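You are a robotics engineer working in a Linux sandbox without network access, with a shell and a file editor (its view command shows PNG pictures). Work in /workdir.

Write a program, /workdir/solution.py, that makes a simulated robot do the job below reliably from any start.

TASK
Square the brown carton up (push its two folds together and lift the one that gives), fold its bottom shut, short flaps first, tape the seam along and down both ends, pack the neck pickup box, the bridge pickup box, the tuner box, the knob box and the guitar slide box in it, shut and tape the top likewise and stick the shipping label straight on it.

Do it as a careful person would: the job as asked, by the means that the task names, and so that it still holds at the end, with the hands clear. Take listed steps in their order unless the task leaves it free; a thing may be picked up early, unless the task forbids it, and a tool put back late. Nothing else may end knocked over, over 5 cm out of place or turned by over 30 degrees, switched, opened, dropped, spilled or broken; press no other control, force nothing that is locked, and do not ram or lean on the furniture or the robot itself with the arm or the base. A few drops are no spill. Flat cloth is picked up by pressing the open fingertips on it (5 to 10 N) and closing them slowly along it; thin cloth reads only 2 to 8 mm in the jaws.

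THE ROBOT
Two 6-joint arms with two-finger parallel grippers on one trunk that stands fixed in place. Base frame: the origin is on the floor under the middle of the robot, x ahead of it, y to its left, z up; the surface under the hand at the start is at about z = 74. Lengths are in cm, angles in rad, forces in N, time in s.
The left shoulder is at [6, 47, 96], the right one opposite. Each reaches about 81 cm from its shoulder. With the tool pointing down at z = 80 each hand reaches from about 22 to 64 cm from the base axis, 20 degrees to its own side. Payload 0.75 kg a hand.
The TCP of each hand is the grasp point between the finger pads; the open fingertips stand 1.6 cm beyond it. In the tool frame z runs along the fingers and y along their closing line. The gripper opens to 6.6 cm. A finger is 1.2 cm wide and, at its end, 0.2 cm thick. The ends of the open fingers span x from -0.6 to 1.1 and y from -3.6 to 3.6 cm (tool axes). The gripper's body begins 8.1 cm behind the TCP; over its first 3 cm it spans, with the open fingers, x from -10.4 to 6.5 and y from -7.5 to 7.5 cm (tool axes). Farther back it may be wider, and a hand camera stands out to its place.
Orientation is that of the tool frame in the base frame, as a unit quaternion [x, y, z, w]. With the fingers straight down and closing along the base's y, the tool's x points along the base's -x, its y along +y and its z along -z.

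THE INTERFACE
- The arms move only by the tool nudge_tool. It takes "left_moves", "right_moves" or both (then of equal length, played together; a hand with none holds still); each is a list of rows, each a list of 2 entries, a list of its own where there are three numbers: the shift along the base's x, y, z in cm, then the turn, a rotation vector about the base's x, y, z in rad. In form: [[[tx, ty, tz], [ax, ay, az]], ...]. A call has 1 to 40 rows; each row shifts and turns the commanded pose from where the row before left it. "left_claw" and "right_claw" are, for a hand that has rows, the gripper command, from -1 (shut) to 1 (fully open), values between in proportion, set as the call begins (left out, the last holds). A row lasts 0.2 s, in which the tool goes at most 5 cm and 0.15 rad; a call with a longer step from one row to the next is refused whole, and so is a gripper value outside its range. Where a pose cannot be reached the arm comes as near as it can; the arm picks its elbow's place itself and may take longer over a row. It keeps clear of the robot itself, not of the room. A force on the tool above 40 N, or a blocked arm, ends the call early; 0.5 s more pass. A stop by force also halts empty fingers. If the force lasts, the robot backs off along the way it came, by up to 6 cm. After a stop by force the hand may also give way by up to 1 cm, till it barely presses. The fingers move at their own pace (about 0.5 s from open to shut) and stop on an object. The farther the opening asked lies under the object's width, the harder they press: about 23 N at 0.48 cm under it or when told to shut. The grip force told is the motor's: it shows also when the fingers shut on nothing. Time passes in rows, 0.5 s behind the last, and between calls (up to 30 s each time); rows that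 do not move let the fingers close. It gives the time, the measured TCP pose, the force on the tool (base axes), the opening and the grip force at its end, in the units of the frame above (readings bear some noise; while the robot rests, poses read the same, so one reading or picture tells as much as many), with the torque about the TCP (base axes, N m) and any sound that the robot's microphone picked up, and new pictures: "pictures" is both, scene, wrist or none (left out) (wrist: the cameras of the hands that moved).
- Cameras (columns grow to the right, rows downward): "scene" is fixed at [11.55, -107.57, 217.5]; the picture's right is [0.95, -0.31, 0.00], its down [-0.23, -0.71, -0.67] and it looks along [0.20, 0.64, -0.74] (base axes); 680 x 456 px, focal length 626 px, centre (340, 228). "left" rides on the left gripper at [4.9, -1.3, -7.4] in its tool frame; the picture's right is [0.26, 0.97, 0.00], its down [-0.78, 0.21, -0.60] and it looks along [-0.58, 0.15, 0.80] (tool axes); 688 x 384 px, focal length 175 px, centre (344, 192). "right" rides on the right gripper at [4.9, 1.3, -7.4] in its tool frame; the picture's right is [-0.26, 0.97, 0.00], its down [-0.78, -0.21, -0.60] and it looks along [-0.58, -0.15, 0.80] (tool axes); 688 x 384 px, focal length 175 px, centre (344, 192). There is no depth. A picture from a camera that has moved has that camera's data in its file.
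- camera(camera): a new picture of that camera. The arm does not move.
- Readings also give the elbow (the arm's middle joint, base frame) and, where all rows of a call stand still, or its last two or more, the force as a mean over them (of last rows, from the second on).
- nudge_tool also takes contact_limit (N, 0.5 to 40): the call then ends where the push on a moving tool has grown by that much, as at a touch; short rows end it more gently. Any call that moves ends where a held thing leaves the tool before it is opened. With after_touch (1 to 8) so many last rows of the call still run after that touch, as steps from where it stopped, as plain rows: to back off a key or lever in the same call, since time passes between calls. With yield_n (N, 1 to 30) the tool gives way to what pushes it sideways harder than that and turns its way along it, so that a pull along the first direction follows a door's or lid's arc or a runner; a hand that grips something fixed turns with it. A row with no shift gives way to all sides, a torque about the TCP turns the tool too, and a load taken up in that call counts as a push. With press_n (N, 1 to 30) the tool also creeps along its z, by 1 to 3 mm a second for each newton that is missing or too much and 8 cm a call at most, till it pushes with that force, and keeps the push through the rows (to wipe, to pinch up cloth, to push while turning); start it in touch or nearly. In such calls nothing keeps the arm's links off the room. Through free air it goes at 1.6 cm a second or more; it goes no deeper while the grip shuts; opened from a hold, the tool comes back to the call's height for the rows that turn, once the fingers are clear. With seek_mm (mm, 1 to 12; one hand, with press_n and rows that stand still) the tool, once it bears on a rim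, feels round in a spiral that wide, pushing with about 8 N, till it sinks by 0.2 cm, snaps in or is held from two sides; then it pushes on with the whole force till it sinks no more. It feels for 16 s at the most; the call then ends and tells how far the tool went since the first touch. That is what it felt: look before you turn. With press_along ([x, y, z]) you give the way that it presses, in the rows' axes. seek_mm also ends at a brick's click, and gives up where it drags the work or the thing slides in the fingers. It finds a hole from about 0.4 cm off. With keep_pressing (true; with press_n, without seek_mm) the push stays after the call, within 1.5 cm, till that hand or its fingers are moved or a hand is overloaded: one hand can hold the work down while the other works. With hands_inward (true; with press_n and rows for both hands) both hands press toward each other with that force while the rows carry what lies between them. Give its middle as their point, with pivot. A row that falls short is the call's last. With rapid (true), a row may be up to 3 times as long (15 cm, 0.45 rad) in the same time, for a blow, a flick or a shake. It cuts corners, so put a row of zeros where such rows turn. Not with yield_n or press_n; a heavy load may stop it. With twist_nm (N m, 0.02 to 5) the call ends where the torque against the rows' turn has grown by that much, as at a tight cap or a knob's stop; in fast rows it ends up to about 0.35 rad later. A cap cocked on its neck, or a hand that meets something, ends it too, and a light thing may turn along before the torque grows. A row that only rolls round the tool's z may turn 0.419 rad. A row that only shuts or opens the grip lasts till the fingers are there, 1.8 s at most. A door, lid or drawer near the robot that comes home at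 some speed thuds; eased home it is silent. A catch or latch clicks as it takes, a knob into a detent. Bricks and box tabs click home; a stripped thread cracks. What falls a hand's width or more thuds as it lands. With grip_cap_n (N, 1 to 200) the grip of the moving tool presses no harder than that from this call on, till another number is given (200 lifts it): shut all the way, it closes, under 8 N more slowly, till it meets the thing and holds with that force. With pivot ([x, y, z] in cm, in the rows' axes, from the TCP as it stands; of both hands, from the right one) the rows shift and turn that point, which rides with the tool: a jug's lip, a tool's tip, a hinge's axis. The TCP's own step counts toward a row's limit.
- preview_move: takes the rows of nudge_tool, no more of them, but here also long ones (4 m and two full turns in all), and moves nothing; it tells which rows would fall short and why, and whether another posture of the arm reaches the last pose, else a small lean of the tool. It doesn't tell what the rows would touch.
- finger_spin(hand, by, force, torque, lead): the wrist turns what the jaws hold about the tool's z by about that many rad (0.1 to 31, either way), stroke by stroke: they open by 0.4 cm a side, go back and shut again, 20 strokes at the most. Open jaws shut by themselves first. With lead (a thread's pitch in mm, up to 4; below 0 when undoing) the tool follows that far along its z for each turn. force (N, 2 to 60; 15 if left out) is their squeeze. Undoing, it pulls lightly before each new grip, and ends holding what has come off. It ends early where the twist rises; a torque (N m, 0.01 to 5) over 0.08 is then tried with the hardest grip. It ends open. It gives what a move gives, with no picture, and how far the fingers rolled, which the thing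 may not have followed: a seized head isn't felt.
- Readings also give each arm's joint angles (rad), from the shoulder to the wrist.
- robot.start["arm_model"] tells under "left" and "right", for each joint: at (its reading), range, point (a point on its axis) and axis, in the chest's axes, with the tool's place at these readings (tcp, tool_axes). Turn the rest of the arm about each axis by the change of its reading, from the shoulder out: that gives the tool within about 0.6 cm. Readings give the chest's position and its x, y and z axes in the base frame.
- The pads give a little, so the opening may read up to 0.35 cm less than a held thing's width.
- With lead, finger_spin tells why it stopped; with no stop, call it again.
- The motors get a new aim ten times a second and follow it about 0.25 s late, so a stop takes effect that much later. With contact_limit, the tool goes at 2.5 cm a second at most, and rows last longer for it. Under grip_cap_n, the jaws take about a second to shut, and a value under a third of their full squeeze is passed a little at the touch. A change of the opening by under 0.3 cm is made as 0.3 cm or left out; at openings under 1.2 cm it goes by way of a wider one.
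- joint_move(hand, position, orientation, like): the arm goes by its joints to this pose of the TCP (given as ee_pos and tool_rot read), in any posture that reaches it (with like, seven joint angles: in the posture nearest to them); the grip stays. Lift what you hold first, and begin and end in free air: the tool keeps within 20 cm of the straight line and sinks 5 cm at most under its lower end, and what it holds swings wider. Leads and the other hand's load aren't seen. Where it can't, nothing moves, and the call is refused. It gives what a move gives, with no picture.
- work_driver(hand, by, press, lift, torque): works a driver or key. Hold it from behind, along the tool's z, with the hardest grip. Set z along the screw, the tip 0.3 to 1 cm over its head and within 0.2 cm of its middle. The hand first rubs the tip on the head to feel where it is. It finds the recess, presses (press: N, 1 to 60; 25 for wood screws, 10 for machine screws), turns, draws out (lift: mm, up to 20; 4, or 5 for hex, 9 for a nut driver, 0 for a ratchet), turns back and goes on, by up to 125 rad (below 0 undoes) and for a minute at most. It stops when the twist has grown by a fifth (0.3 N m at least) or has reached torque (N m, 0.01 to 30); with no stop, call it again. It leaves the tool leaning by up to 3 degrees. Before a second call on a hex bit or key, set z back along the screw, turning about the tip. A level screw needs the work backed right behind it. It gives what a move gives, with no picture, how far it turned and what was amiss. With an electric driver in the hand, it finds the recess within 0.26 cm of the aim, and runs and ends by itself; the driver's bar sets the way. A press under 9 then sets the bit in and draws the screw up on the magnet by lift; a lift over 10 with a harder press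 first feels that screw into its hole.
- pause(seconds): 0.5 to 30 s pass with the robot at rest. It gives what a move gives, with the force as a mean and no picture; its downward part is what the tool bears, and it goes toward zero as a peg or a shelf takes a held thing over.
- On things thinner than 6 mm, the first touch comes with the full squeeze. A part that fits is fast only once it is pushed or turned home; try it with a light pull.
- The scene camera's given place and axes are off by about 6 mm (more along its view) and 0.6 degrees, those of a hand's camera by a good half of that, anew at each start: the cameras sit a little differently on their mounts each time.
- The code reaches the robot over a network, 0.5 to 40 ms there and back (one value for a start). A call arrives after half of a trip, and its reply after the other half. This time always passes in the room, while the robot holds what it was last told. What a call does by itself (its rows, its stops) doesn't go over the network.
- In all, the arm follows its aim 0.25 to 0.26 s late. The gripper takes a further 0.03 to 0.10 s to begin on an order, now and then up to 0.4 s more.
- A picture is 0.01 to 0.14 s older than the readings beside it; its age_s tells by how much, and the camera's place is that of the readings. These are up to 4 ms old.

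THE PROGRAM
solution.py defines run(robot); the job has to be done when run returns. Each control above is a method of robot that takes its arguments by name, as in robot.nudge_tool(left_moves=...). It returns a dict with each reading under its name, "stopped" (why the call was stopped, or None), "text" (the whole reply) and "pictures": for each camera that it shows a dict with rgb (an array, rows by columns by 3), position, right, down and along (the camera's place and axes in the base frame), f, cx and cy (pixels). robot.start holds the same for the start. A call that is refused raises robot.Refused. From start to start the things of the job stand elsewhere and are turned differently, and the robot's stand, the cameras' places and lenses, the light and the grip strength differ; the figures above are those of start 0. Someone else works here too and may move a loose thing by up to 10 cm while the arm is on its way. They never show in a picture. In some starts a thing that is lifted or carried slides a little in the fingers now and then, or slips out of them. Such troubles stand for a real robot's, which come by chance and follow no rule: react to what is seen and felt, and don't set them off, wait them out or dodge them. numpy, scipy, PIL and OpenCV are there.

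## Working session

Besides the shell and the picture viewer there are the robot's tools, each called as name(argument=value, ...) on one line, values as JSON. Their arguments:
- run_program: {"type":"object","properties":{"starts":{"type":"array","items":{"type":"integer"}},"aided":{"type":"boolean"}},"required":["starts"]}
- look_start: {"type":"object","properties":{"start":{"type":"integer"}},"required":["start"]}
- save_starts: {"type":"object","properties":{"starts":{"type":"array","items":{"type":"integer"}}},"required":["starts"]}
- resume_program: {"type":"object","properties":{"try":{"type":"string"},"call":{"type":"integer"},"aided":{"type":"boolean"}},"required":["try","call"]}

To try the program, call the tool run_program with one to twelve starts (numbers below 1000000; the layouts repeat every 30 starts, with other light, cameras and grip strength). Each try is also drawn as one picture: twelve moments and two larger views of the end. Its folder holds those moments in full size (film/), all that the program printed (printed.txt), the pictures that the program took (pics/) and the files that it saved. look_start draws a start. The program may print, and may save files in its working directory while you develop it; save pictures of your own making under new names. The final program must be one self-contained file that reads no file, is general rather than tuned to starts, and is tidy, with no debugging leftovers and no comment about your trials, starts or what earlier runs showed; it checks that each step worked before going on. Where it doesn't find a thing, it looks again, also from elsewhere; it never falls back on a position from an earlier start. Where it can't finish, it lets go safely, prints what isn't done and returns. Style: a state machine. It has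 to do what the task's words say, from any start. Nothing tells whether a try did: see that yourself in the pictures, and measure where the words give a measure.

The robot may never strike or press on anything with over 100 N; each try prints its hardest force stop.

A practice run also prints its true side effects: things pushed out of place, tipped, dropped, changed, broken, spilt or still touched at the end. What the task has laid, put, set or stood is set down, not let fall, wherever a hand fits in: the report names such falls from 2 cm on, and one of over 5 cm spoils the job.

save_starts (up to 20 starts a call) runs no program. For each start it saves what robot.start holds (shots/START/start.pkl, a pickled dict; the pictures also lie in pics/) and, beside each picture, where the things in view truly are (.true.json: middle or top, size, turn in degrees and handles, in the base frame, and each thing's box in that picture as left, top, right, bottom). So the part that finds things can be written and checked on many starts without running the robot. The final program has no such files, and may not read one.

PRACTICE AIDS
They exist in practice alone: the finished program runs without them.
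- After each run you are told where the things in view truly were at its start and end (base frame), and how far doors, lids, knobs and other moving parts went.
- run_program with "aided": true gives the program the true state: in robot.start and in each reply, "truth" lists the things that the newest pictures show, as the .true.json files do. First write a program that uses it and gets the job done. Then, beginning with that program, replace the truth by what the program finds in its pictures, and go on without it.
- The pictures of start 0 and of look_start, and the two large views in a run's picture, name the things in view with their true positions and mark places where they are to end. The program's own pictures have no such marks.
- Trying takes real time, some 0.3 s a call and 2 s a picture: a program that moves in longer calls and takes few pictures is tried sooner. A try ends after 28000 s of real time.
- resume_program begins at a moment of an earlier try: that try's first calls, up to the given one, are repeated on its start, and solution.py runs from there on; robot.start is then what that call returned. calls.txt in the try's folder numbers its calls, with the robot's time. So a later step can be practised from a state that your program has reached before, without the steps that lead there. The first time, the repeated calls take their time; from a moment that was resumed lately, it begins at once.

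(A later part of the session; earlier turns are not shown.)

```bash
cd /workdir && cat b.sh f.sh t.sh v.sh; cat new/core.py
```

```text
#!/bin/bash
# b.sh final | b.sh [STOP_STATE [GIVEUP [RUN START CALL]]]
cd /workdir; cat new/{core,see,things,eyes,handle,square,shut,tape,pack,job}.py > solution.py
if [ "$1" != final ]; then
echo "STOP='${1:-done}'; GIVEUP=${2:-4}" >> solution.py
if [ -n "$3" ]; then python3 - >> solution.py <<E
import pickle,zlib,base64
D=pickle.load(open('runs/$3_start$4/data.pkl','rb')); S=D['states'][$5]
print('RESUME=%r'%base64.b64encode(zlib.compress(pickle.dumps((S,D['lessons'][:S['lessons']])))))
E
fi
cat new/dev.py >> solution.py; [ -n "$X" ] && cat $X >> solution.py
fi
python3 -m py_compile solution.py
#!/bin/bash
# f.sh RUN: failures of a batch
for d in /workdir/runs/$1_start*; do echo "== ${d##*start}: $(grep -a '^END' $d/log.txt | cut -c5-) $(grep -a 'tape cover' $d/log.txt | sed 's/tape cover [0-9]*//; s/\.//g; s/  */ /g' | tr -d '\n') $(grep -ao "heard: [a-z, ]*" $d/log.txt | sed 's/heard: //; s/rip/r/g; s/snap/S/g; s/, //g' | tr -d '\n' | sed 's/rrrrr*/R/g')"
grep -a -A1 'at failure\|CRASH' $d/log.txt | grep -v '^--' | sed "s/.*\] \['/  ['/; s/'//g; s/, move:[0-9]*//; s/, nudge:[0-9]*//; s/(the readings.*//; s/; the commanded.*//; s/the force on the tool passed its limit/FORCE/; s/stopped in //; s/!!! [a-z_ ]*://" | tr '\n' ' ' | sed 's/  */ /g; s/ \[/\n  [/g' | grep -v '^$' | cut -c1-200; echo; done | grep -v '^$'
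#!/bin/bash
# t.sh RUN START [before] [which]: trace lines before the n-th failure
f=/workdir/runs/$1_start$2/trace.txt; n=$(grep -an 'at failure' $f | sed -n "${4:-1}p" | cut -d: -f1)
sed -n "$((n-${3:-6})),${n}p" $f | grep -av 'stops so' | sed 's/  */ /g; s/\[ /[/g; s/ \]/]/g; s/\.\([] ]\)/\1/g; s/^see //; s/; the commanded.*//; s/(the readings.*//; s/\[.[a-z_]*:[0-9]*., .*//' | cut -c1-${5:-190}
#!/bin/bash
# v.sh RUN START [from-regex] [n] [file]
cat /workdir/runs/$1_start$2/${5:-log}.txt | grep -v 'stops so' | sed -n "/${3:-=====}/,\$p" | head -${4:-60} | sed 's/  */ /g; s/\[ /[/g; s/ \]/]/g; s/\.\([] ]\)/\1/g; s/^see //; s/caller:1759 //; s/>caller:1759//' | cut -c1-200
import re
from collections import Counter
from contextlib import suppress
from itertools import product

import numpy as np
import cv2
from scipy.linalg import block_diag
from scipy.ndimage import gaussian_filter1d, maximum_filter1d, minimum_filter1d, uniform_filter1d
from scipy.spatial.transform import Rotation

HANDS = ('left', 'right')
SIDE = {'left': 1, 'right': -1}
UP = np.array([0., 0., 1.])
TABLE = 74.0


# ---------------------------------------------------------------- geometry

def rot(v):
    return cv2.Rodrigues(np.array(v, float))[0]


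def rotvec(R):
    return Rotation.from_matrix(R).as_rotvec()


def Rx(deg):
    return rot([np.radians(deg), 0, 0])


def Ry(deg):
    return rot([0, np.radians(deg), 0])


def Rz(deg):
    return rot([0, 0, np.radians(deg)])


def vec(*a):
    return np.array(a, float)


def unit(v):
    return np.asarray(v, float) / np.linalg.norm(v)


def heading(v):
    return np.degrees(np.arctan2(v[1], v[0]))


def wrap(deg, period=360):
    return (deg + period / 2) % period - period / 2


class Pose:
    """A rigid frame: a point p and the axes R."""

    def __init__(self, p=(0, 0, 0), R=np.eye(3)):
        self.p, self.R = np.array(p, float), np.array(R, float)

    def __matmul__(self, other):
        return Pose(self.p + self.R @ other.p, self.R @ other.R)

    def __call__(self, *x):
        return np.asarray(x[0] if len(x) == 1 else x, float) @ self.R.T + self.p

    def __add__(self, shift):
        return Pose(self.p + shift, self.R)

    def __sub__(self, shift):
        return Pose(self.p - shift, self.R)

    def inv(self):
        return Pose(-self.R.T @ self.p, self.R.T)

    def local(self, x):
        return (np.asarray(x, float) - self.p) @ self.R

    def toward(self, other, t):
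        return Pose(self.p + t * (other.p - self.p), rot(t * rotvec(other.R @ self.R.T)) @ self.R)

    def gap(self, other):
        """Distance in cm and angle in rad to another pose."""
        return np.linalg.norm(other.p - self.p), np.linalg.norm(rotvec(other.R @ self.R.T))

    @property
    def yaw(self):
        return heading(self.R[:, 0])


def tool(azimuth, tilt, roll=0):
    """Tool axes: fingers `tilt` degrees off straight down, towards `azimuth`."""
    return Rz(azimuth) @ Ry(-tilt) @ np.diag([-1., 1., -1.]) @ Rz(roll)


TIP = vec(0.25, 0, 1.6)


def place(point, R, part=TIP):
    """The tool pose that brings `part` (tool frame) to `point`."""
    return Pose(np.asarray(point, float) - R @ np.asarray(part, float), R)


def grid(lo, hi, n):
    return np.stack(np.meshgrid(*map(np.linspace, lo, hi, np.broadcast_to(n, 3))), -1).reshape(-1, 3)


def back_off(pose, by):
    return pose - pose.R[:, 2] * by


def amended(pose, error, pivot=None):
    """The pose shifted (cm) and turned (degrees) about a pivot, by default its fingertips."""
    pivot, R = pose(TIP) if pivot is None else pivot, rot(np.radians(error[3:]))
    return Pose(pivot + error[:3] + R @ (pose.p - pivot), R @ pose.R)


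def kinship(a, b):
    """How alike the errors of an arm are in two sets of postures."""
    return np.exp(-((np.atleast_2d(a)[:, None] - b) ** 2).sum(2) / (2 * 1.2 ** 2))


# ---------------------------------------------------------------- the arms

class Failed(Exception):
    """A step did not work."""


class Slipped(Failed):
    """What the fingers were shut on has left them."""


class Arm:
    """Kinematics of one arm, with the errors of its readings and the play that friction leaves in its joints."""
    UPPER, FORE, HAND, BEND = 30.59, 30.0, 19.98, 0.1965
    LOW = vec(-3.054, -1.815, 0.035, -3.054, -1.83, -3.054)
    HIGH = vec(3.054, 1.2217, 3.106, 3.054, 2.199, 3.054)

    def __init__(self, name):
        self.name = name
        self.shoulder = vec(6, 47 * SIDE[name], 96)
        self.signs = vec(-1, 1, 1, -1, 1, -1) if name == 'left' else np.ones(6)
        self.offsets, self.postures, self.drifts = np.zeros(6), np.zeros((0, 6)), np.zeros((0, 6))
        self.q = self.aim = self.sent = self.side = self.width = self.force = None

    def read(self, reply):
        told = np.delete(reply[self.name + '_joint angles'], 2) * self.signs
        pose = Pose(reply[self.name + '_ee_pos'], Rotation.from_quat(reply[self.name + '_tool_rot']).as_matrix())
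        q = self.solve(pose, told)
        self.q = told if q is None else q
        self.width = reply[self.name + '_grip_width']
        self.force = np.array(reply[self.name + '_wrist_force'])

    @property
    def pose(self):
        return self.forward(self.q)

    @property
    def goal(self):
        return self.forward(self.aim)

    def elbow(self, q):
        a = q[1] + self.BEND
        return self.shoulder + self.UPPER * vec(np.sin(a) * np.cos(q[0]), np.sin(a) * np.sin(q[0]), np.cos(a))

    def nominal(self, q):
        """The tool's pose as the robot reads it at these joint angles."""
        fore = rot([0, 0, q[0]]) @ rot([0, q[1] + q[2], 0])
        R = fore @ rot([0, 0, q[3]]) @ rot([0, q[4], 0]) @ rot([0, 0, q[5]])
        return Pose(self.elbow(q) + self.FORE * fore[:, 2] + self.HAND * R[:, 2], R)

    def solve(self, pose, near=None):
        """Joint angles that read as a pose (the wrist posture closest to `near`), or None."""
        w = pose.p - self.HAND * pose.R[:, 2] - self.shoulder
        c = (w @ w - self.UPPER ** 2 - self.FORE ** 2) / (2 * self.UPPER * self.FORE)
        if abs(c) > 1.1:
            return None
        yaw, e = np.arctan2(w[1], w[0]), np.arccos(np.clip(c, -1, .985))
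        a = np.arctan2(np.hypot(w[0], w[1]), w[2]) - np.arctan2(self.FORE * np.sin(e), self.UPPER + self.FORE * np.cos(e))
        M = (rot([0, 0, yaw]) @ rot([0, a + e, 0])).T @ pose.R
        q = vec(yaw, a - self.BEND, e + self.BEND, np.arctan2(M[1, 2], M[0, 2]),
                np.arccos(np.clip(M[2, 2], -1, 1)), np.arctan2(M[2, 1], -M[2, 0]))
        if near is None:
            return q
        return min((near + wrap(x - near, 2 * np.pi) for x in (q, self.flipped(q))), key=lambda x: np.abs(x - near).sum())

    @staticmethod
    def flipped(q):
        """The posture with the same pose and the wrist bent the other way."""
        return wrap(q * [1, 1, 1, 1, -1, 1] + [0, 0, 0, np.pi, 0, np.pi], 2 * np.pi)

    def drift(self, q):
        return kinship(q, self.postures)[0] @ self.drifts

    def forward(self, q):
        """Where the tool truly is at these joint angles, as far as the cameras have shown."""
        return amended(self.nominal(q + self.offsets), self.drift(q))

    def joints(self, pose, near=None):
        """Joint angles that truly bring the tool to a pose, or None."""
        q = self.solve(pose, near)
        for _ in range(2):
            if q is not None:
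                q = self.solve(amended(pose, -self.drift(q)), q)
        return None if q is None else q - self.offsets

    def jacobian(self, q):
        """Shift (cm) and turn (degrees) of the fingertips per degree of each joint."""
        here, there = self.nominal(q), [self.nominal(q + np.radians(.01) * e) for e in np.eye(6)]
        return 100 * np.array([np.r_[p(TIP) - here(TIP), np.degrees(rotvec(p.R @ here.R.T))] for p in there]).T

    def margin(self, pose, near=None):
        """How far (rad) the nearest joint is from its limit; negative out of reach."""
        q = self.solve(pose, near)
        if q is None:
            return -1.
        return min((q - self.LOW).min(), (self.HIGH - q).min(), q[2] - self.BEND - 0.25)

    def raised(self, pose, height):
        """The pose with its fingertips lifted to `height`, or as far as the arm reaches."""
        lifts = np.linspace(max(0, height - pose(TIP)[2]), 0, 5)
        return next((pose + UP * z for z in lifts if self.margin(pose + UP * z) > 0), pose)

    def fingers(self):
        """The corners of either finger, in the tool frame."""
        sections = (.7, .7, .35, 1.7), (1.9, 1.4, 4, -3), (2.3, 1.6, 4.5, -6.5)
        return [[(.25 + x * half, side * (self.width / 2 + y), z) for inner, outer, thick, z in sections
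                 for half, y in ((inner, -.1), (outer, thick)) for x in (-1, 1)] for side in (-1, 1)]

    def pieces(self):
        """The corners of the convex pieces that make up the arm."""
        pose, elbow, cube = self.pose, self.elbow(self.q), grid((-1, -1, -1), (1, 1, 1), 2)
        links = [(self.shoulder, elbow, 4.5), (elbow, pose(0, 0, -self.HAND), 3), (pose(0, 0, -self.HAND), pose(0, 0, -10), 3)]
        hand = self.fingers() + [grid((-3, -7.7, -11.5), (3, 7.7, -5.5), 2), grid((-11, -3, -14), (7.5, 3, -6.5), 2)]
        return [np.vstack([a + r * cube, b + r * cube]) for a, b, r in links] + [pose(points) for points in hand]

    def play(self, q):
        """Per joint: the sag under gravity and half the width of the friction band."""
        a = np.sin(q[1] + self.BEND)
        return vec(0, 22 * a - 6, 4, 0, 2, 0) * 1e-3, vec(3, 7 + 9.5 * abs(a), 7, 3, 3, 3) * 1e-3

    def follow(self, poses):
        """The postures that take the tool through the poses."""
        postures = [self.aim]
        for pose in poses:
            q = self.joints(pose, postures[-1])
            if q is None or max((self.LOW - q).max(), (q - self.HIGH).max()) > .15:
                raise Failed('the %s hand cannot reach %s' % (self.name, pose.p.round()))
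            postures.append(np.clip(q, self.LOW + .04, self.HIGH - .04))
        return postures[1:]

    def rows(self, postures):
        """Rows that lead the tool through the postures, each joint led past its friction."""
        sag, band = self.play(self.q)
        anchor = self.aim
        side = np.clip((self.sent + sag - anchor) / band, -1, 1)
        last, rows = self.nominal(self.sent), []
        for q in postures:
            moved = np.abs(q - anchor) > 0.002
            side = np.where(moved, np.sign(q - anchor), side)
            anchor = np.where(moved, q, anchor)
            sag, band = self.play(q)
            self.sent = q - sag + side * band
            aim = self.nominal(self.sent)
            aim = last.toward(aim, 1 / max(1, *np.divide(last.gap(aim), (4.9, .148))))
            rows.append([(aim.p - last.p).tolist(), rotvec(aim.R @ last.R.T).tolist()])
            last = aim
        self.aim, self.side = q, side
        return rows

    def relearn(self, before):
        """After a free move: explain the pose reached by the friction band alone."""
        sag, band = self.play(self.q)
        slid = (self.q - before) * self.side > 0.004
        inside = np.clip((self.sent + sag - self.q) / band, -0.8, 0.8)
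        self.sent, self.aim = self.q - sag + band * np.where(slid, self.side, inside), self.q

    def bear(self, along, force):
        """After a press: the command lies beyond the friction band, in the pressing direction."""
        sag, band = self.play(self.q)
        torque = unit(along) @ self.jacobian(self.q)[:3] * np.degrees(.01) * force
        self.side = np.clip(torque / 0.5, -1, 1)
        self.sent, self.aim = self.q - sag + band * self.side, self.q

    def reset(self):
        self.sent, self.aim, self.side = self.q, self.q, np.zeros(6)


class Body:
    """Both arms, moved by target poses."""
    STILL = [[0, 0, 0], [0, 0, 0]]

    def __init__(self, robot):
        self.robot = robot
        self.arm = {h: Arm(h) for h in HANDS}
        self.left, self.right = self.arm['left'], self.arm['right']
        self.take(robot.start)
        for arm in self.arm.values():
            arm.reset()

    def take(self, reply):
        self.reply = reply
        for arm in self.arm.values():
            arm.read(reply)
        return reply

    def nudge(self, **args):
        """One call of the tool; raises Failed where it was cut short."""
        self.take(self.robot.nudge_tool(**args))
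        why = self.reply['stopped'] or 'out of reach' in self.reply['text'] and 'a pose is out of reach'
        if why:
            for h in HANDS:
                if h + '_moves' in args:
                    self.arm[h].reset()
            raise (Slipped if 'left the tool' in why else Failed)(why)

    def move(self, left=None, right=None, step=2.5, turn=0.11, free=True, wait=0, holding=False, **args):
        """Goes through a pose or a list of poses per hand.

        With `free` false the hand may bear on something, and what it falls short is kept as a push.
        """
        paths = {h: p if isinstance(p, list) else [p] for h, p in zip(HANDS, (left, right)) if p is not None}
        legs = max(map(len, paths.values()))
        paths = {h: [self.arm[h].goal] + p + p[-1:] * (legs - len(p)) for h, p in paths.items()}
        dense = {h: [] for h in paths}
        for i in range(legs):
            gaps = [p[i].gap(p[i + 1]) for p in paths.values()]
            n = int(np.ceil(max(max(d / step, a / turn, 1e-6) for d, a in gaps)))
            for h, p in paths.items():
                dense[h] += [p[i].toward(p[i + 1], (k + 1) / n) for k in range(n)]
        for h in dense:
            dense[h] = self.arm[h].follow(dense[h] + dense[h][-1:] * wait)
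        done = 0
        while done < len(dense[h]):
            before = {h: self.arm[h].q for h in dense}
            try:
                self.nudge(**{h + '_moves': self.arm[h].rows(p[done:done + 40]) for h, p in dense.items()}, **args)
                done += 40
            except Slipped as why:
                if holding:
                    raise
                done += int(re.search(r'row (\d+)', str(why)).group(1))
        if free:
            for h in dense:
                self.arm[h].relearn(before[h])

    def reach(self, left=None, right=None, tolerance=0.2, tries=3, **args):
        """A free move, corrected until the hands are within `tolerance` of their last poses."""
        self.move(left, right, **args)
        ends = {h: p[-1] if isinstance(p, list) else p for h, p in zip(HANDS, (left, right)) if p is not None}
        for _ in range(tries):
            off = {h: p for h, p in ends.items() if np.any(np.array(self.arm[h].pose.gap(p)) > [tolerance, 0.025])}
            if not off:
                break
            self.move(**off, holding=args.get('holding', False))

    def travel(self, height, left=None, right=None, **args):
        """Up to `height` (of the fingertips), across by the joints, and down to the poses."""
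        paths = {}
        for h, end in zip(HANDS, (left, right)):
            if end is None:
                continue
            arm = self.arm[h]
            qa, qb = arm.joints(arm.raised(arm.goal, height), arm.q), arm.joints(arm.raised(end, height))
            if qa is None or qb is None:
                raise Failed('the %s hand cannot reach %s' % (h, end.p.round()))
            across = [arm.forward(qa + (qb - qa) * t) for t in np.linspace(0, 1, 7)]
            paths[h] = [arm.raised(p, height) for p in across] + [end]
        self.move(step=4, turn=0.13, **paths, **args)

    def swing(self, hand, pose, bend, **args):
        """Goes by the joints to a pose, with the wrist bent down (1) or up (-1)."""
        arm = self.arm[hand]
        start, end = arm.aim, arm.solve(pose)
        end = end if end is None else arm.joints(pose, end if bend > 0 else arm.flipped(end))
        if end is None:
            raise Failed('the %s hand cannot reach %s' % (hand, pose.p.round()))
        if start[4] * end[4] < 0:
            before, after = (np.r_[(start + t * (end - start))[:3], 0, side * .45, end[3] + end[5]] for t, side in ((.5, -bend), (.5, bend)))
            self.sweep(hand, start, before, **args)
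            goal = arm.nominal(after)
            self.take(self.robot.joint_move(hand=hand, position=goal.p.tolist(), orientation=Rotation.from_matrix(goal.R).as_quat().tolist(),
                                            like=np.insert(after * arm.signs, 2, 0).tolist()))
            arm.reset()
            start = arm.q
        self.sweep(hand, start, end, **args)

    def sweep(self, hand, start, end, **args):
        shares = np.linspace(0, 1, 2 + int(np.abs(end - start).max() / .35))[1:]
        self.move(**{hand: [self.arm[hand].forward(start + (end - start) * t) for t in shares]}, step=4, turn=.13, **args)

    def grip(self, wait=4, **claws):
        """Sets the openings (cm; 0 shuts) of the named hands, which stay where they are."""
        args = {k: claws.pop(k) for k in list(claws) if k not in HANDS}
        for h, width in claws.items():
            args[h + '_claw'] = claw(width)
            args[h + '_moves'] = [self.STILL] * wait
        self.nudge(**args)

    def clamp(self, hand, least, most, what):
        """Shuts a hand on a thing that is between so many cm wide."""
        self.grip(**{hand: 0}, wait=6)
        if not least < self.arm[hand].width < most:
            raise Failed('the %s hand did not get the %s' % (hand, what))

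    def press(self, hand, force, along=-UP, rows=12, keep=False):
        """Creeps along a direction until the hand pushes with `force`; with `keep` it goes on pushing."""
        extra = {'keep_pressing': True} if keep else {}
        self.nudge(**{hand + '_moves': [self.STILL] * rows}, press_n=force, press_along=list(map(float, along)), **extra)
        self.arm[hand].bear(along, force)

    def rub(self, hand, poses, force, along=-UP, keep=False, **args):
        """Goes through poses while pushing with `force` along a direction."""
        extra = {'keep_pressing': True} if keep else {}
        self.move(**{hand: poses}, free=False, press_n=force, press_along=list(map(float, along)), **extra, **args)
        self.arm[hand].bear(along, force)

    def feel(self, hand, part=TIP):
        """Touches what lies under a fingertip; gives the height above the table at which it is felt."""
        self.press(hand, 5)
        return self.arm[hand].pose(part)[2] - TABLE


def claw(width):
    return float(np.clip(width / 3.3 - 1, -1, 1))
```

```bash
cd /workdir/new && cat eyes.py handle.py square.py
```

```text
REST = {'left': place((36, 36, 102), tool(-25, 10)), 'right': place((34, -62, 100), tool(-28, 10))}
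VANTAGES = [{'left': REST['left'], 'right': place((38, -24, 102), tool(25, 10))},
            {'left': place((48, 22, 98), tool(-30, 15)), 'right': place((46, -50, 98), tool(0, 15))},
            {'left': place((44, 58, 98), tool(15, 15)), 'right': place((44, -10, 100), tool(45, 15))}]


class Eyes(Body):
    """The robot with its cameras, and what it has seen."""

    def __init__(self, robot):
        super().__init__(robot)
        self.errors, self.tints, self.views = Errors(self.arm), {}, []
        self.flat, self.gun, self.label, self.items, self.carton = the_flat(), the_gun(), the_label(), the_items(), None

    def look(self, *cameras, loaded=()):
        """New views, with the arms left out of them. A `loaded` hand bears on something, which bends its arm."""
        views = []
        for camera in cameras or CAMERAS:
            view = View(self.robot.camera(camera=camera)['pictures'][camera], camera, self.arm)
            view.site, view.unrest = self.errors.site(view), 3.5 if camera in loaded else 1
            view.error = self.errors.predict([view])[0]
            for arm in self.arm.values():
                for piece in arm.pieces() if arm is not view.arm else ():
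                    view.hide(piece)
            if camera not in self.tints:
                self.tints[camera] = view.table_tint()
            view.balance(self.tints[camera])
            views.append(view)
        return views

    def best_fit(self, shape, guesses, spread, views):
        """The best of the fits from several guesses, or None where none of them is borne out."""
        fits = [Fit(shape, guess, spread, views, self.errors) for guess in guesses]
        return max((fit for fit in fits if fit.merit > 3 and fit.quality > .36), key=lambda fit: fit.merit, default=None)

    def learn(self, fit):
        """Corrects the arms and cameras by a clear sighting."""
        if fit.quality > .48:
            self.errors.learn(fit.views, *fit.lesson())
        for view in fit.views:
            view.error = self.errors.predict([view])[0]

    def pick_out(self, thing, views):
        """Finds a thing anywhere in the views; gives its pose, or None."""
        fit = self.best_fit(thing.shape, thing.guesses(views), thing.spread, views)
        if fit:
            self.learn(fit)
            thing.pose = level_pose(*fit.figures, thing.height)
            return thing.pose

    def spot(self, thing, *cameras):
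        """Where a thing is now, seen from where the hands are."""
        if not self.pick_out(thing, self.look(*cameras)):
            raise Failed('the %s is not to be seen' % thing.name)
        return thing.pose

    def rest(self, *hands):
        """Takes hands up and out of the way."""
        hands = hands or HANDS
        for h in hands:
            if self.arm[h].aim[4] < 0:
                self.swing(h, REST[h], 1)
        self.travel(95, **{h: REST[h] for h in hands})

    def find(self, thing, *hands):
        """Looks for a thing from where the hands are, then from other places with the free `hands`."""
        for vantage in [None] + VANTAGES:
            if vantage:
                self.travel(95, **{h: vantage[h] for h in hands})
            if self.pick_out(thing, self.look('scene', *hands)):
                return thing.pose
        raise Failed('the %s is not to be found' % thing.name)

    def close_on(self, thing, hover, *hands):
        """Has the hands `hover` at a thing, and again if it turns out to have moved; gives its pose."""
        for _ in range(4):
            expected = thing.pose
            hover(expected)
            shift, turn = self.spot(thing, 'scene', *hands).gap(expected)
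            if shift < 1.5 and abs(wrap(np.degrees(turn), 180)) < 10:
                return thing.pose
        raise Failed('the %s keeps moving' % thing.name)

    def see_tube(self, *angles, loaded=()):
        """The angle of the lying carton's walls, looked for near the given ones."""
        fit = self.best_fit(tube_faces, [np.r_[figures_of(self.flat.pose), a] for a in angles], (1, 1, 3, 9), self.look(loaded=loaded))
        if not fit:
            raise Failed('the carton is not lying as it should')
        self.learn(fit)
        self.flat.pose = level_pose(*fit.figures[:3])
        return fit.figures[3]

    def see_carton(self, *cameras, flaps=None, loaded=(), survey=False):
        """The frame of the upright carton, whose upper `flaps` are about as given. A `survey` tries all their angles."""
        carton, views = self.carton, self.look(*cameras, loaded=loaded)
        if flaps is not None:
            carton.upper = vec(*flaps)
        guess, spread = carton.figures(), carton.spread(1.3, 9)
        fit = self.best_fit(carton.shape, [guess], spread, views)
        if not fit or fit.quality < .5:
            places = likely_places(views, CARD, ringed(WIDE, LONG), carton.frame.p[2] + 3, BOTH_HALVES, np.arange(-60, 61, 15), 2)
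            places += [guess[:3] + (0, 0, turn) for turn in (-20, -10, 0, 10, 20)]
            fit = self.best_fit(carton.shape, [np.r_[p, guess[3:]] for p in places], carton.spread(2, 14), views)
        if fit and (survey or fit.quality < .5):
            fit = self.best_fit(carton.shape, [self.scan_flaps(fit)], carton.spread(.5, 5), views)
        if not fit:
            raise Failed('the carton is not to be seen')
        self.learn(fit)
        carton.adopt(fit.figures)
        self.views = views
        return carton.frame

    def scan_flaps(self, fit):
        """The figures of a fit, with each upper flap at the angle that the views bear out best."""
        fit.apply()
        figures = fit.figures.copy()
        for k in (7, 8, 5, 6):
            def merit(angle):
                evidence, count = support(Carton.shape(np.r_[figures[:k], angle, figures[k + 1:]]), fit.views, 3)
                return evidence - .45 * count - 4 * (angle != figures[k])
            figures[k] = max([figures[k], *range(-60, 96, 7)], key=merit)
        return figures

    def obstacles(self, *others):
        """The boxes that hold everything on the table but the `others`."""
        boxes = [box for thing in [self.flat, self.gun, self.label] + self.items if thing not in others for box in thing.boxes()]
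        return boxes + ([(self.carton.frame, (29, 33, 22))] if self.carton else [])


# ---------------------------------------------------------------- moving the gun and the boxes

PARK = Pose((52, -64, TABLE + 2.9), Rz(-50))
PITCH = 8


def gun_hold(tilt, roll=0):
    """The hand on the handle of the lying gun, in the gun's frame."""
    return Pose((-4.7, -1.78, -.5), tool(0, tilt, roll))


class Handling(Eyes):
    """Picks things up and sets them down. `load` is how to set down what the hands hold."""
    load = grasp = None

    def take_gun(self, tilts, roll, bound_for):
        """Grips the gun with that one of the `tilts` which leaves the arm freest here and where the gun is bound for."""
        def ease(tilt):
            holds = [pose @ gun_hold(tilt, roll) + UP * z for pose in (self.gun.pose, bound_for) for z in (0, 10)]
            return min(.3, *[min(self.right.margin(p), self.right.solve(p)[4]) if self.right.solve(p) is not None else -1 for p in holds])

        def hover(pose):
            self.grasp = gun_hold(max(tilts, key=ease), roll)
            self.travel(87, right=pose @ self.grasp + UP * 4.5, right_claw=claw(5.4))
        self.find(self.gun, 'right')
        hold = self.close_on(self.gun, hover, 'right') @ self.grasp
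        self.reach(right=[hold + UP * 3.5, hold], step=1)
        self.clamp('right', 1.5, 3, self.gun.name)
        self.load = lambda: self.lay_gun(PARK)
        self.move(right=[hold + UP * 2, hold + UP * 7], step=1.5, holding=True)

    def lay_gun(self, spot):
        hold = spot @ self.grasp
        self.travel(84, right=hold + UP * 2, holding=True)
        self.press('right', 5, rows=16)
        self.grip(right=5.4)
        self.load, self.gun.pose = None, spot
        self.move(right=self.right.goal + UP * 7)

    def move_gun(self, spot):
        self.take_gun((35, 28, 42, 20, 50, 12), 0, spot)
        self.lay_gun(spot)
        shift, turn = self.spot(self.gun, 'scene', 'right').gap(spot)
        self.rest('right')
        if shift > 3 or turn > .25:
            raise Failed('the tape gun is not where it should lie')

    def plan_grasp(self, item):
        """The plainest grasp of a box that is in reach and clear of the rest: the tool pose in the box's frame."""
        arm, (length, width, height), obstacles = self.arm[item.hand], item.size, self.obstacles(item)
        points, out = hand_points(min(6.6, width + 2)), heading(item.pose.p - arm.shoulder)
        least, best = np.inf, None
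        for turn, along, pitch, lean in product((0, 180), np.linspace(-1, 1, 5) * (length / 2 - 1.9), (8, 2, 14, -4, 20, 32, 45), range(-24, 25, 6)):
            twist = abs(wrap(item.pose.yaw + turn - out))
            cost = twist / 60 + along ** 2 / 2 + ((pitch - PITCH) / 6) ** 2 + (lean / 8) ** 2
            if twist > 115 or cost > least:
                continue
            grasp = Pose(R=Rz(turn)) @ Pose((along, 0, height / 2 - .1 - abs(lean) / 40 - abs(pitch - PITCH) / 50), Rx(lean) @ tool(0, pitch))
            hold = item.pose @ grasp
            if min(arm.margin(hold), arm.margin(hold + UP * 4), arm.margin(back_off(hold, 8))) < .08:
                continue
            cost += 30 * max(0, 1.4 - clearance(np.vstack([back_off(hold, by)(points) for by in (0, 2, 4)]), obstacles)) ** 2
            if cost < least:
                least, best = cost, grasp
        if not best:
            raise Failed('the %s is out of reach' % item.name)
        return best

    def pick(self, item):
        """Takes a box off the table."""
        hand, width = item.hand, item.size[1]

        def hover(pose):
            self.grasp = self.plan_grasp(item)
            self.travel(94 if self.carton else 87, **{hand: back_off(pose @ self.grasp, 8), hand + '_claw': claw(width + 2)})
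            self.reach(**{hand: back_off(pose @ self.grasp, 4.2)}, step=1.5)
            self.grasp = pose @ self.grasp
        self.find(item, hand)
        self.close_on(item, hover, hand)
        hold = item.pose @ self.plan_grasp(item)
        if hold.gap(self.grasp)[1] > .3:
            self.move(**{hand: [back_off(self.arm[hand].goal, 2), back_off(hold, 6)]})
        self.reach(**{hand: back_off(hold, 3.5)}, step=1.5)
        self.move(**{hand: hold}, step=1)
        self.clamp(hand, width - .7, width + .7, item.name)
        self.grasp, origin = item.pose.inv() @ hold, item.pose
        self.load = lambda: self.set_down(item, origin)
        self.move(**{hand: [hold + UP * 1.5, back_off(hold, 6)]}, holding=True)

    def set_down(self, item, spot):
        hand, end = item.hand, spot @ self.grasp
        self.travel(86 if spot.gap(item.pose)[0] < 20 else 90, **{hand: end + UP * 4}, holding=True)
        self.move(**{hand: end + UP * .8}, holding=True)
        self.press(hand, 5, rows=6)
        self.grip(**{hand: item.size[1] + 1.6})
        self.load, item.pose = None, spot
        self.move(**{hand: [back_off(end, 4), back_off(end, 6) + UP * 5]})

    def free_spot(self, item, inner):
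        """The nearest free spot for the held box that is in easy reach and `inner` cm or more to its hand's side."""
        arm, side, obstacles = self.arm[item.hand], SIDE[item.hand], self.obstacles(item)
        points, view = hand_points(min(6.6, item.size[1] + 2)), self.look('scene')[0]
        least, best = np.inf, None
        for x, y, turn in grid((36, inner, -60), (60, 56, 60), 13):
            p = vec(x, y * side, item.pose.p[2])
            spot = Pose(p, Rz(heading(p - arm.shoulder) + turn + 180 * (abs(heading(self.grasp.R[:, 0])) < 90)))
            cost = np.linalg.norm(p - item.pose.p) / 10 + (turn / 40) ** 2 + max(0, np.linalg.norm((p - arm.shoulder)[:2]) - 53)
            if cost > least or (item.corners(spot)[:, 1] * side).min() < inner or arm.margin(spot @ self.grasp + UP * 4) < .08:
                continue
            swept = np.vstack([back_off(spot @ self.grasp, by)(points) for by in (0, 4)])
            cost += 10 * max(0, 3 - clearance(item.corners(spot, 4), obstacles)) + 30 * max(0, 1.4 - clearance(swept, obstacles))
            cost += (view.at(item.corners(spot, 4) * (1, 1, 0) + TABLE * UP).mean(1) < -1.1).sum() / 4
            if cost < least:
                least, best = cost, spot
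        if not best:
            raise Failed('there is no room for the %s' % item.name)
        return best

    def move_aside(self, item, inner):
        self.pick(item)
        self.set_down(item, self.free_spot(item, inner))
        self.spot(item, 'scene', item.hand)
        self.rest(item.hand)


# ---------------------------------------------------------------- squaring the carton and standing it up

BENCH, MIDDLE = level_pose(50.5, 2, -90), level_pose(42, 0, 0)
FLAT_MIDDLE = Pose((8, 0, 0))
OUTER = {'left': vec(.25, 3.3, 1.6), 'right': vec(.25, -3.3, 1.6)}


def on_fold(hand, out, v, w):
    """The open hand with its outer fingertip `out` cm beside a fold of the flat carton, in the frame of its middle."""
    return place((-SIDE[hand] * (19 + out), v, w), tool(20, 24, -105) if hand == 'left' else tool(155, 20, 100), OUTER[hand])


def pinch(hand, bend=0., back=0.):
    """A hand on an upper short flap of the upright carton, bent inward by `bend` degrees."""
    s = SIDE[hand]
    return Pose((2.5, s * 11.15, 4.7), Rx(s * bend)) @ Pose((0, 0, 5.6 + back), tool(0, -14))


class Squaring(Handling):
    def fold_points(self, v):
        """What the hands sweep when they take the flat carton by its folds, `v` cm off their middles."""
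        middle = self.flat.pose @ FLAT_MIDDLE
        return np.vstack([(middle @ on_fold(h, 1.8, v, w))(hand_points(6.6)) for h in HANDS for w in (0, 3)])

    def fold_place(self):
        """Where along the folds the hands have most room."""
        obstacles = self.obstacles(self.flat)
        return max((0, -1.5, 1.5, -3, 3, -4.5, -6), key=lambda v: min(1.5, clearance(self.fold_points(v), obstacles)) - abs(v) / 8)

    def carry_flat(self):
        """Pushes the two folds together and carries the flat carton between them to the bench."""
        v = self.fold_place()
        at = lambda hand, frame, out, w: frame @ on_fold(hand, out, v, w)
        hover = lambda pose: self.travel(86, **{h: at(h, pose @ FLAT_MIDDLE, 1.8, 2) for h in HANDS}, left_claw=1, right_claw=1)
        now, want = self.close_on(self.flat, hover, *HANDS) @ FLAT_MIDDLE, BENCH @ FLAT_MIDDLE
        self.move(**{h: at(h, now, 1.5, 1.3) for h in HANDS})
        floor = {h: self.feel(h, OUTER[h]) for h in HANDS}
        if max(floor.values()) > 1.8:
            raise Failed('something lies beside the folds')
        both = lambda frames, out, w: {h: [at(h, f, out, floor[h] + w) for f in frames] for h in HANDS}
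        self.rub('left', at('left', now, .2, floor['left']), 5, step=.4, keep=True)
        self.move(right=at('right', now, 1.5, floor['right'] + .35))
        self.move(right=at('right', now, -1, floor['right'] + .35), step=.5, free=False)
        self.move(left=at('left', now, -.5, floor['left'] + .2), step=.4, free=False)
        half = Pose((now.p[0], (now.p[1] + want.p[1]) / 2, TABLE), now.R)
        self.move(**both([now] + [half.toward(want, t) for t in np.linspace(0, 1, 5)], -.7, 1.75), step=.9, free=False)
        self.move(**both([want], -.35, .7), step=.5, free=False)
        self.flat.pose = BENCH
        self.move(**{h: [at(h, want, 2, floor[h] + 1), at(h, want, 2, 4)] for h in HANDS}, step=1)
        self.spot(self.flat)

    def pin_flat(self, height):
        """Slips the left fingertips between the layers, `height` cm over the table, and pins the lower layer down."""
        pin = lambda pose, v, w: place(pose(2.5, v, w), tool(pose.yaw + 90, 48, 90))
        anchor = lambda pose: place(pose(6, 3, 2.8), tool(48, 32))
        hover = lambda pose: self.travel(84, left=pin(pose, -14.6, 2), right=anchor(pose), left_claw=-1, right_claw=-1)
        flat = self.close_on(self.flat, hover, *HANDS)
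        self.press('right', 10, keep=True)
        self.move(left=pin(flat, -14.4, 1.2))
        floor = self.feel('left')
        self.reach(left=pin(flat, -14, floor + height), tolerance=.12)
        self.move(left=pin(flat, -11.8, floor + height), step=.3, free=False)
        self.press('left', 6, unit(flat.R[:, 1] - UP))
        self.press('left', 12, keep=True, rows=8)
        self.move(right=self.right.goal + UP * 4)

    def lift_fold(self):
        """Lifts the free fold and leads it over and back, until the walls stay square; gives whether it gave."""
        flat = self.flat.pose
        along, fingers = flat.R[:, 0], lambda tilt: tool(flat.yaw + 160, tilt, 105)
        beside = lambda w: place(flat(28.8, -3, w), fingers(20), OUTER['right'])
        self.travel(80, right=beside(1.5), right_claw=1)
        floor = self.feel('right', OUTER['right'])

        def arc(angle):
            t = min(1, angle / 45)
            return place(flat(vec(11, -3, floor) + Ry(-angle) @ vec(15.5 - 2 * t, 0, -.15 * t)),
                         fingers(np.interp(angle, (0, 30, 90, 150), (20, 50, 50, 32))), OUTER['right'])
        self.move(right=beside(floor + .3))
        self.move(right=arc(0) + UP * .2 - along * .3, step=.5, free=False)
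        self.move(right=[arc(a) for a in (5, 10, 15, 20, 30)], step=.7, free=False)
        try:
            gave = self.see_tube(28, 15, 3, loaded=HANDS) > 18
        except Failed:
            gave = False
        if not gave:
            self.move(right=[arc(a) for a in (20, 10, 3)] + [beside(floor + 1)], step=.7)
        angle, far = 30, 135
        for _ in range(5 * gave):
            self.move(right=[arc(a) for a in np.linspace(angle, far, 9)], step=1.3, free=False, wait=15)
            self.move(right=[arc(a) for a in np.linspace(far, 68, 8)], step=.9, free=False)
            angle, rest = 68, self.see_tube(88, 78, loaded=['left'])
            if rest > 88:
                break
        back = flat.R[:, 1] * -4
        self.move(left=[self.left.goal + UP * .4, self.left.goal + UP * .6 + back], step=.6)
        self.move(right=self.right.goal + along * 4, left=self.left.goal + UP * 5)
        return gave

    def stand_up(self):
        """Takes the lying carton by two short flaps and stands it on the other end's flaps."""
        def lying():
            angle = np.radians(self.see_tube(90))
            return Pose(self.flat.pose(8.15 * np.cos(angle), 0, 8.3), Rz(self.flat.pose.yaw + 90) @ Ry(-90))
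        both = lambda *frames, **how: {h: [f @ pinch(h, **how) for f in frames] for h in HANDS}
        self.travel(92, **{h: p[0] for h, p in both(lying(), back=6).items()}, left_claw=claw(5), right_claw=claw(5))
        start, end = lying(), MIDDLE + UP * ON_SKIRT
        self.reach(**both(start, back=5), step=1.2)
        self.reach(**both(start), step=1.2)
        self.grip(left=0, right=0, wait=6)
        a, b = (frame + UP * (TABLE + 17 - frame.p[2]) for frame in (start, end))
        self.move(**both(a), step=1.2)
        self.move(**{h: [(a.toward(b, t) - UP * 2 * t ** 3) @ pinch(h, -25 * t ** 3) for t in np.linspace(0, 1, 10)[1:]] for h in HANDS},
                  step=1.5, turn=.08)
        self.move(**both(end, bend=-25), step=.6, free=False)
        self.flat.pose, self.carton = None, Carton(end, (-6, -6, 0, 0), (0, 0, 0, 0))
        loose = {h: end @ Pose(pinch(h, -3).p, pinch(h, -25).R) for h in HANDS}
        self.move(**loose, step=.8, left_claw=1, right_claw=1)
        self.move(**{h: p + UP * 5.5 for h, p in loose.items()}, step=1.2)
        self.see_carton()
```

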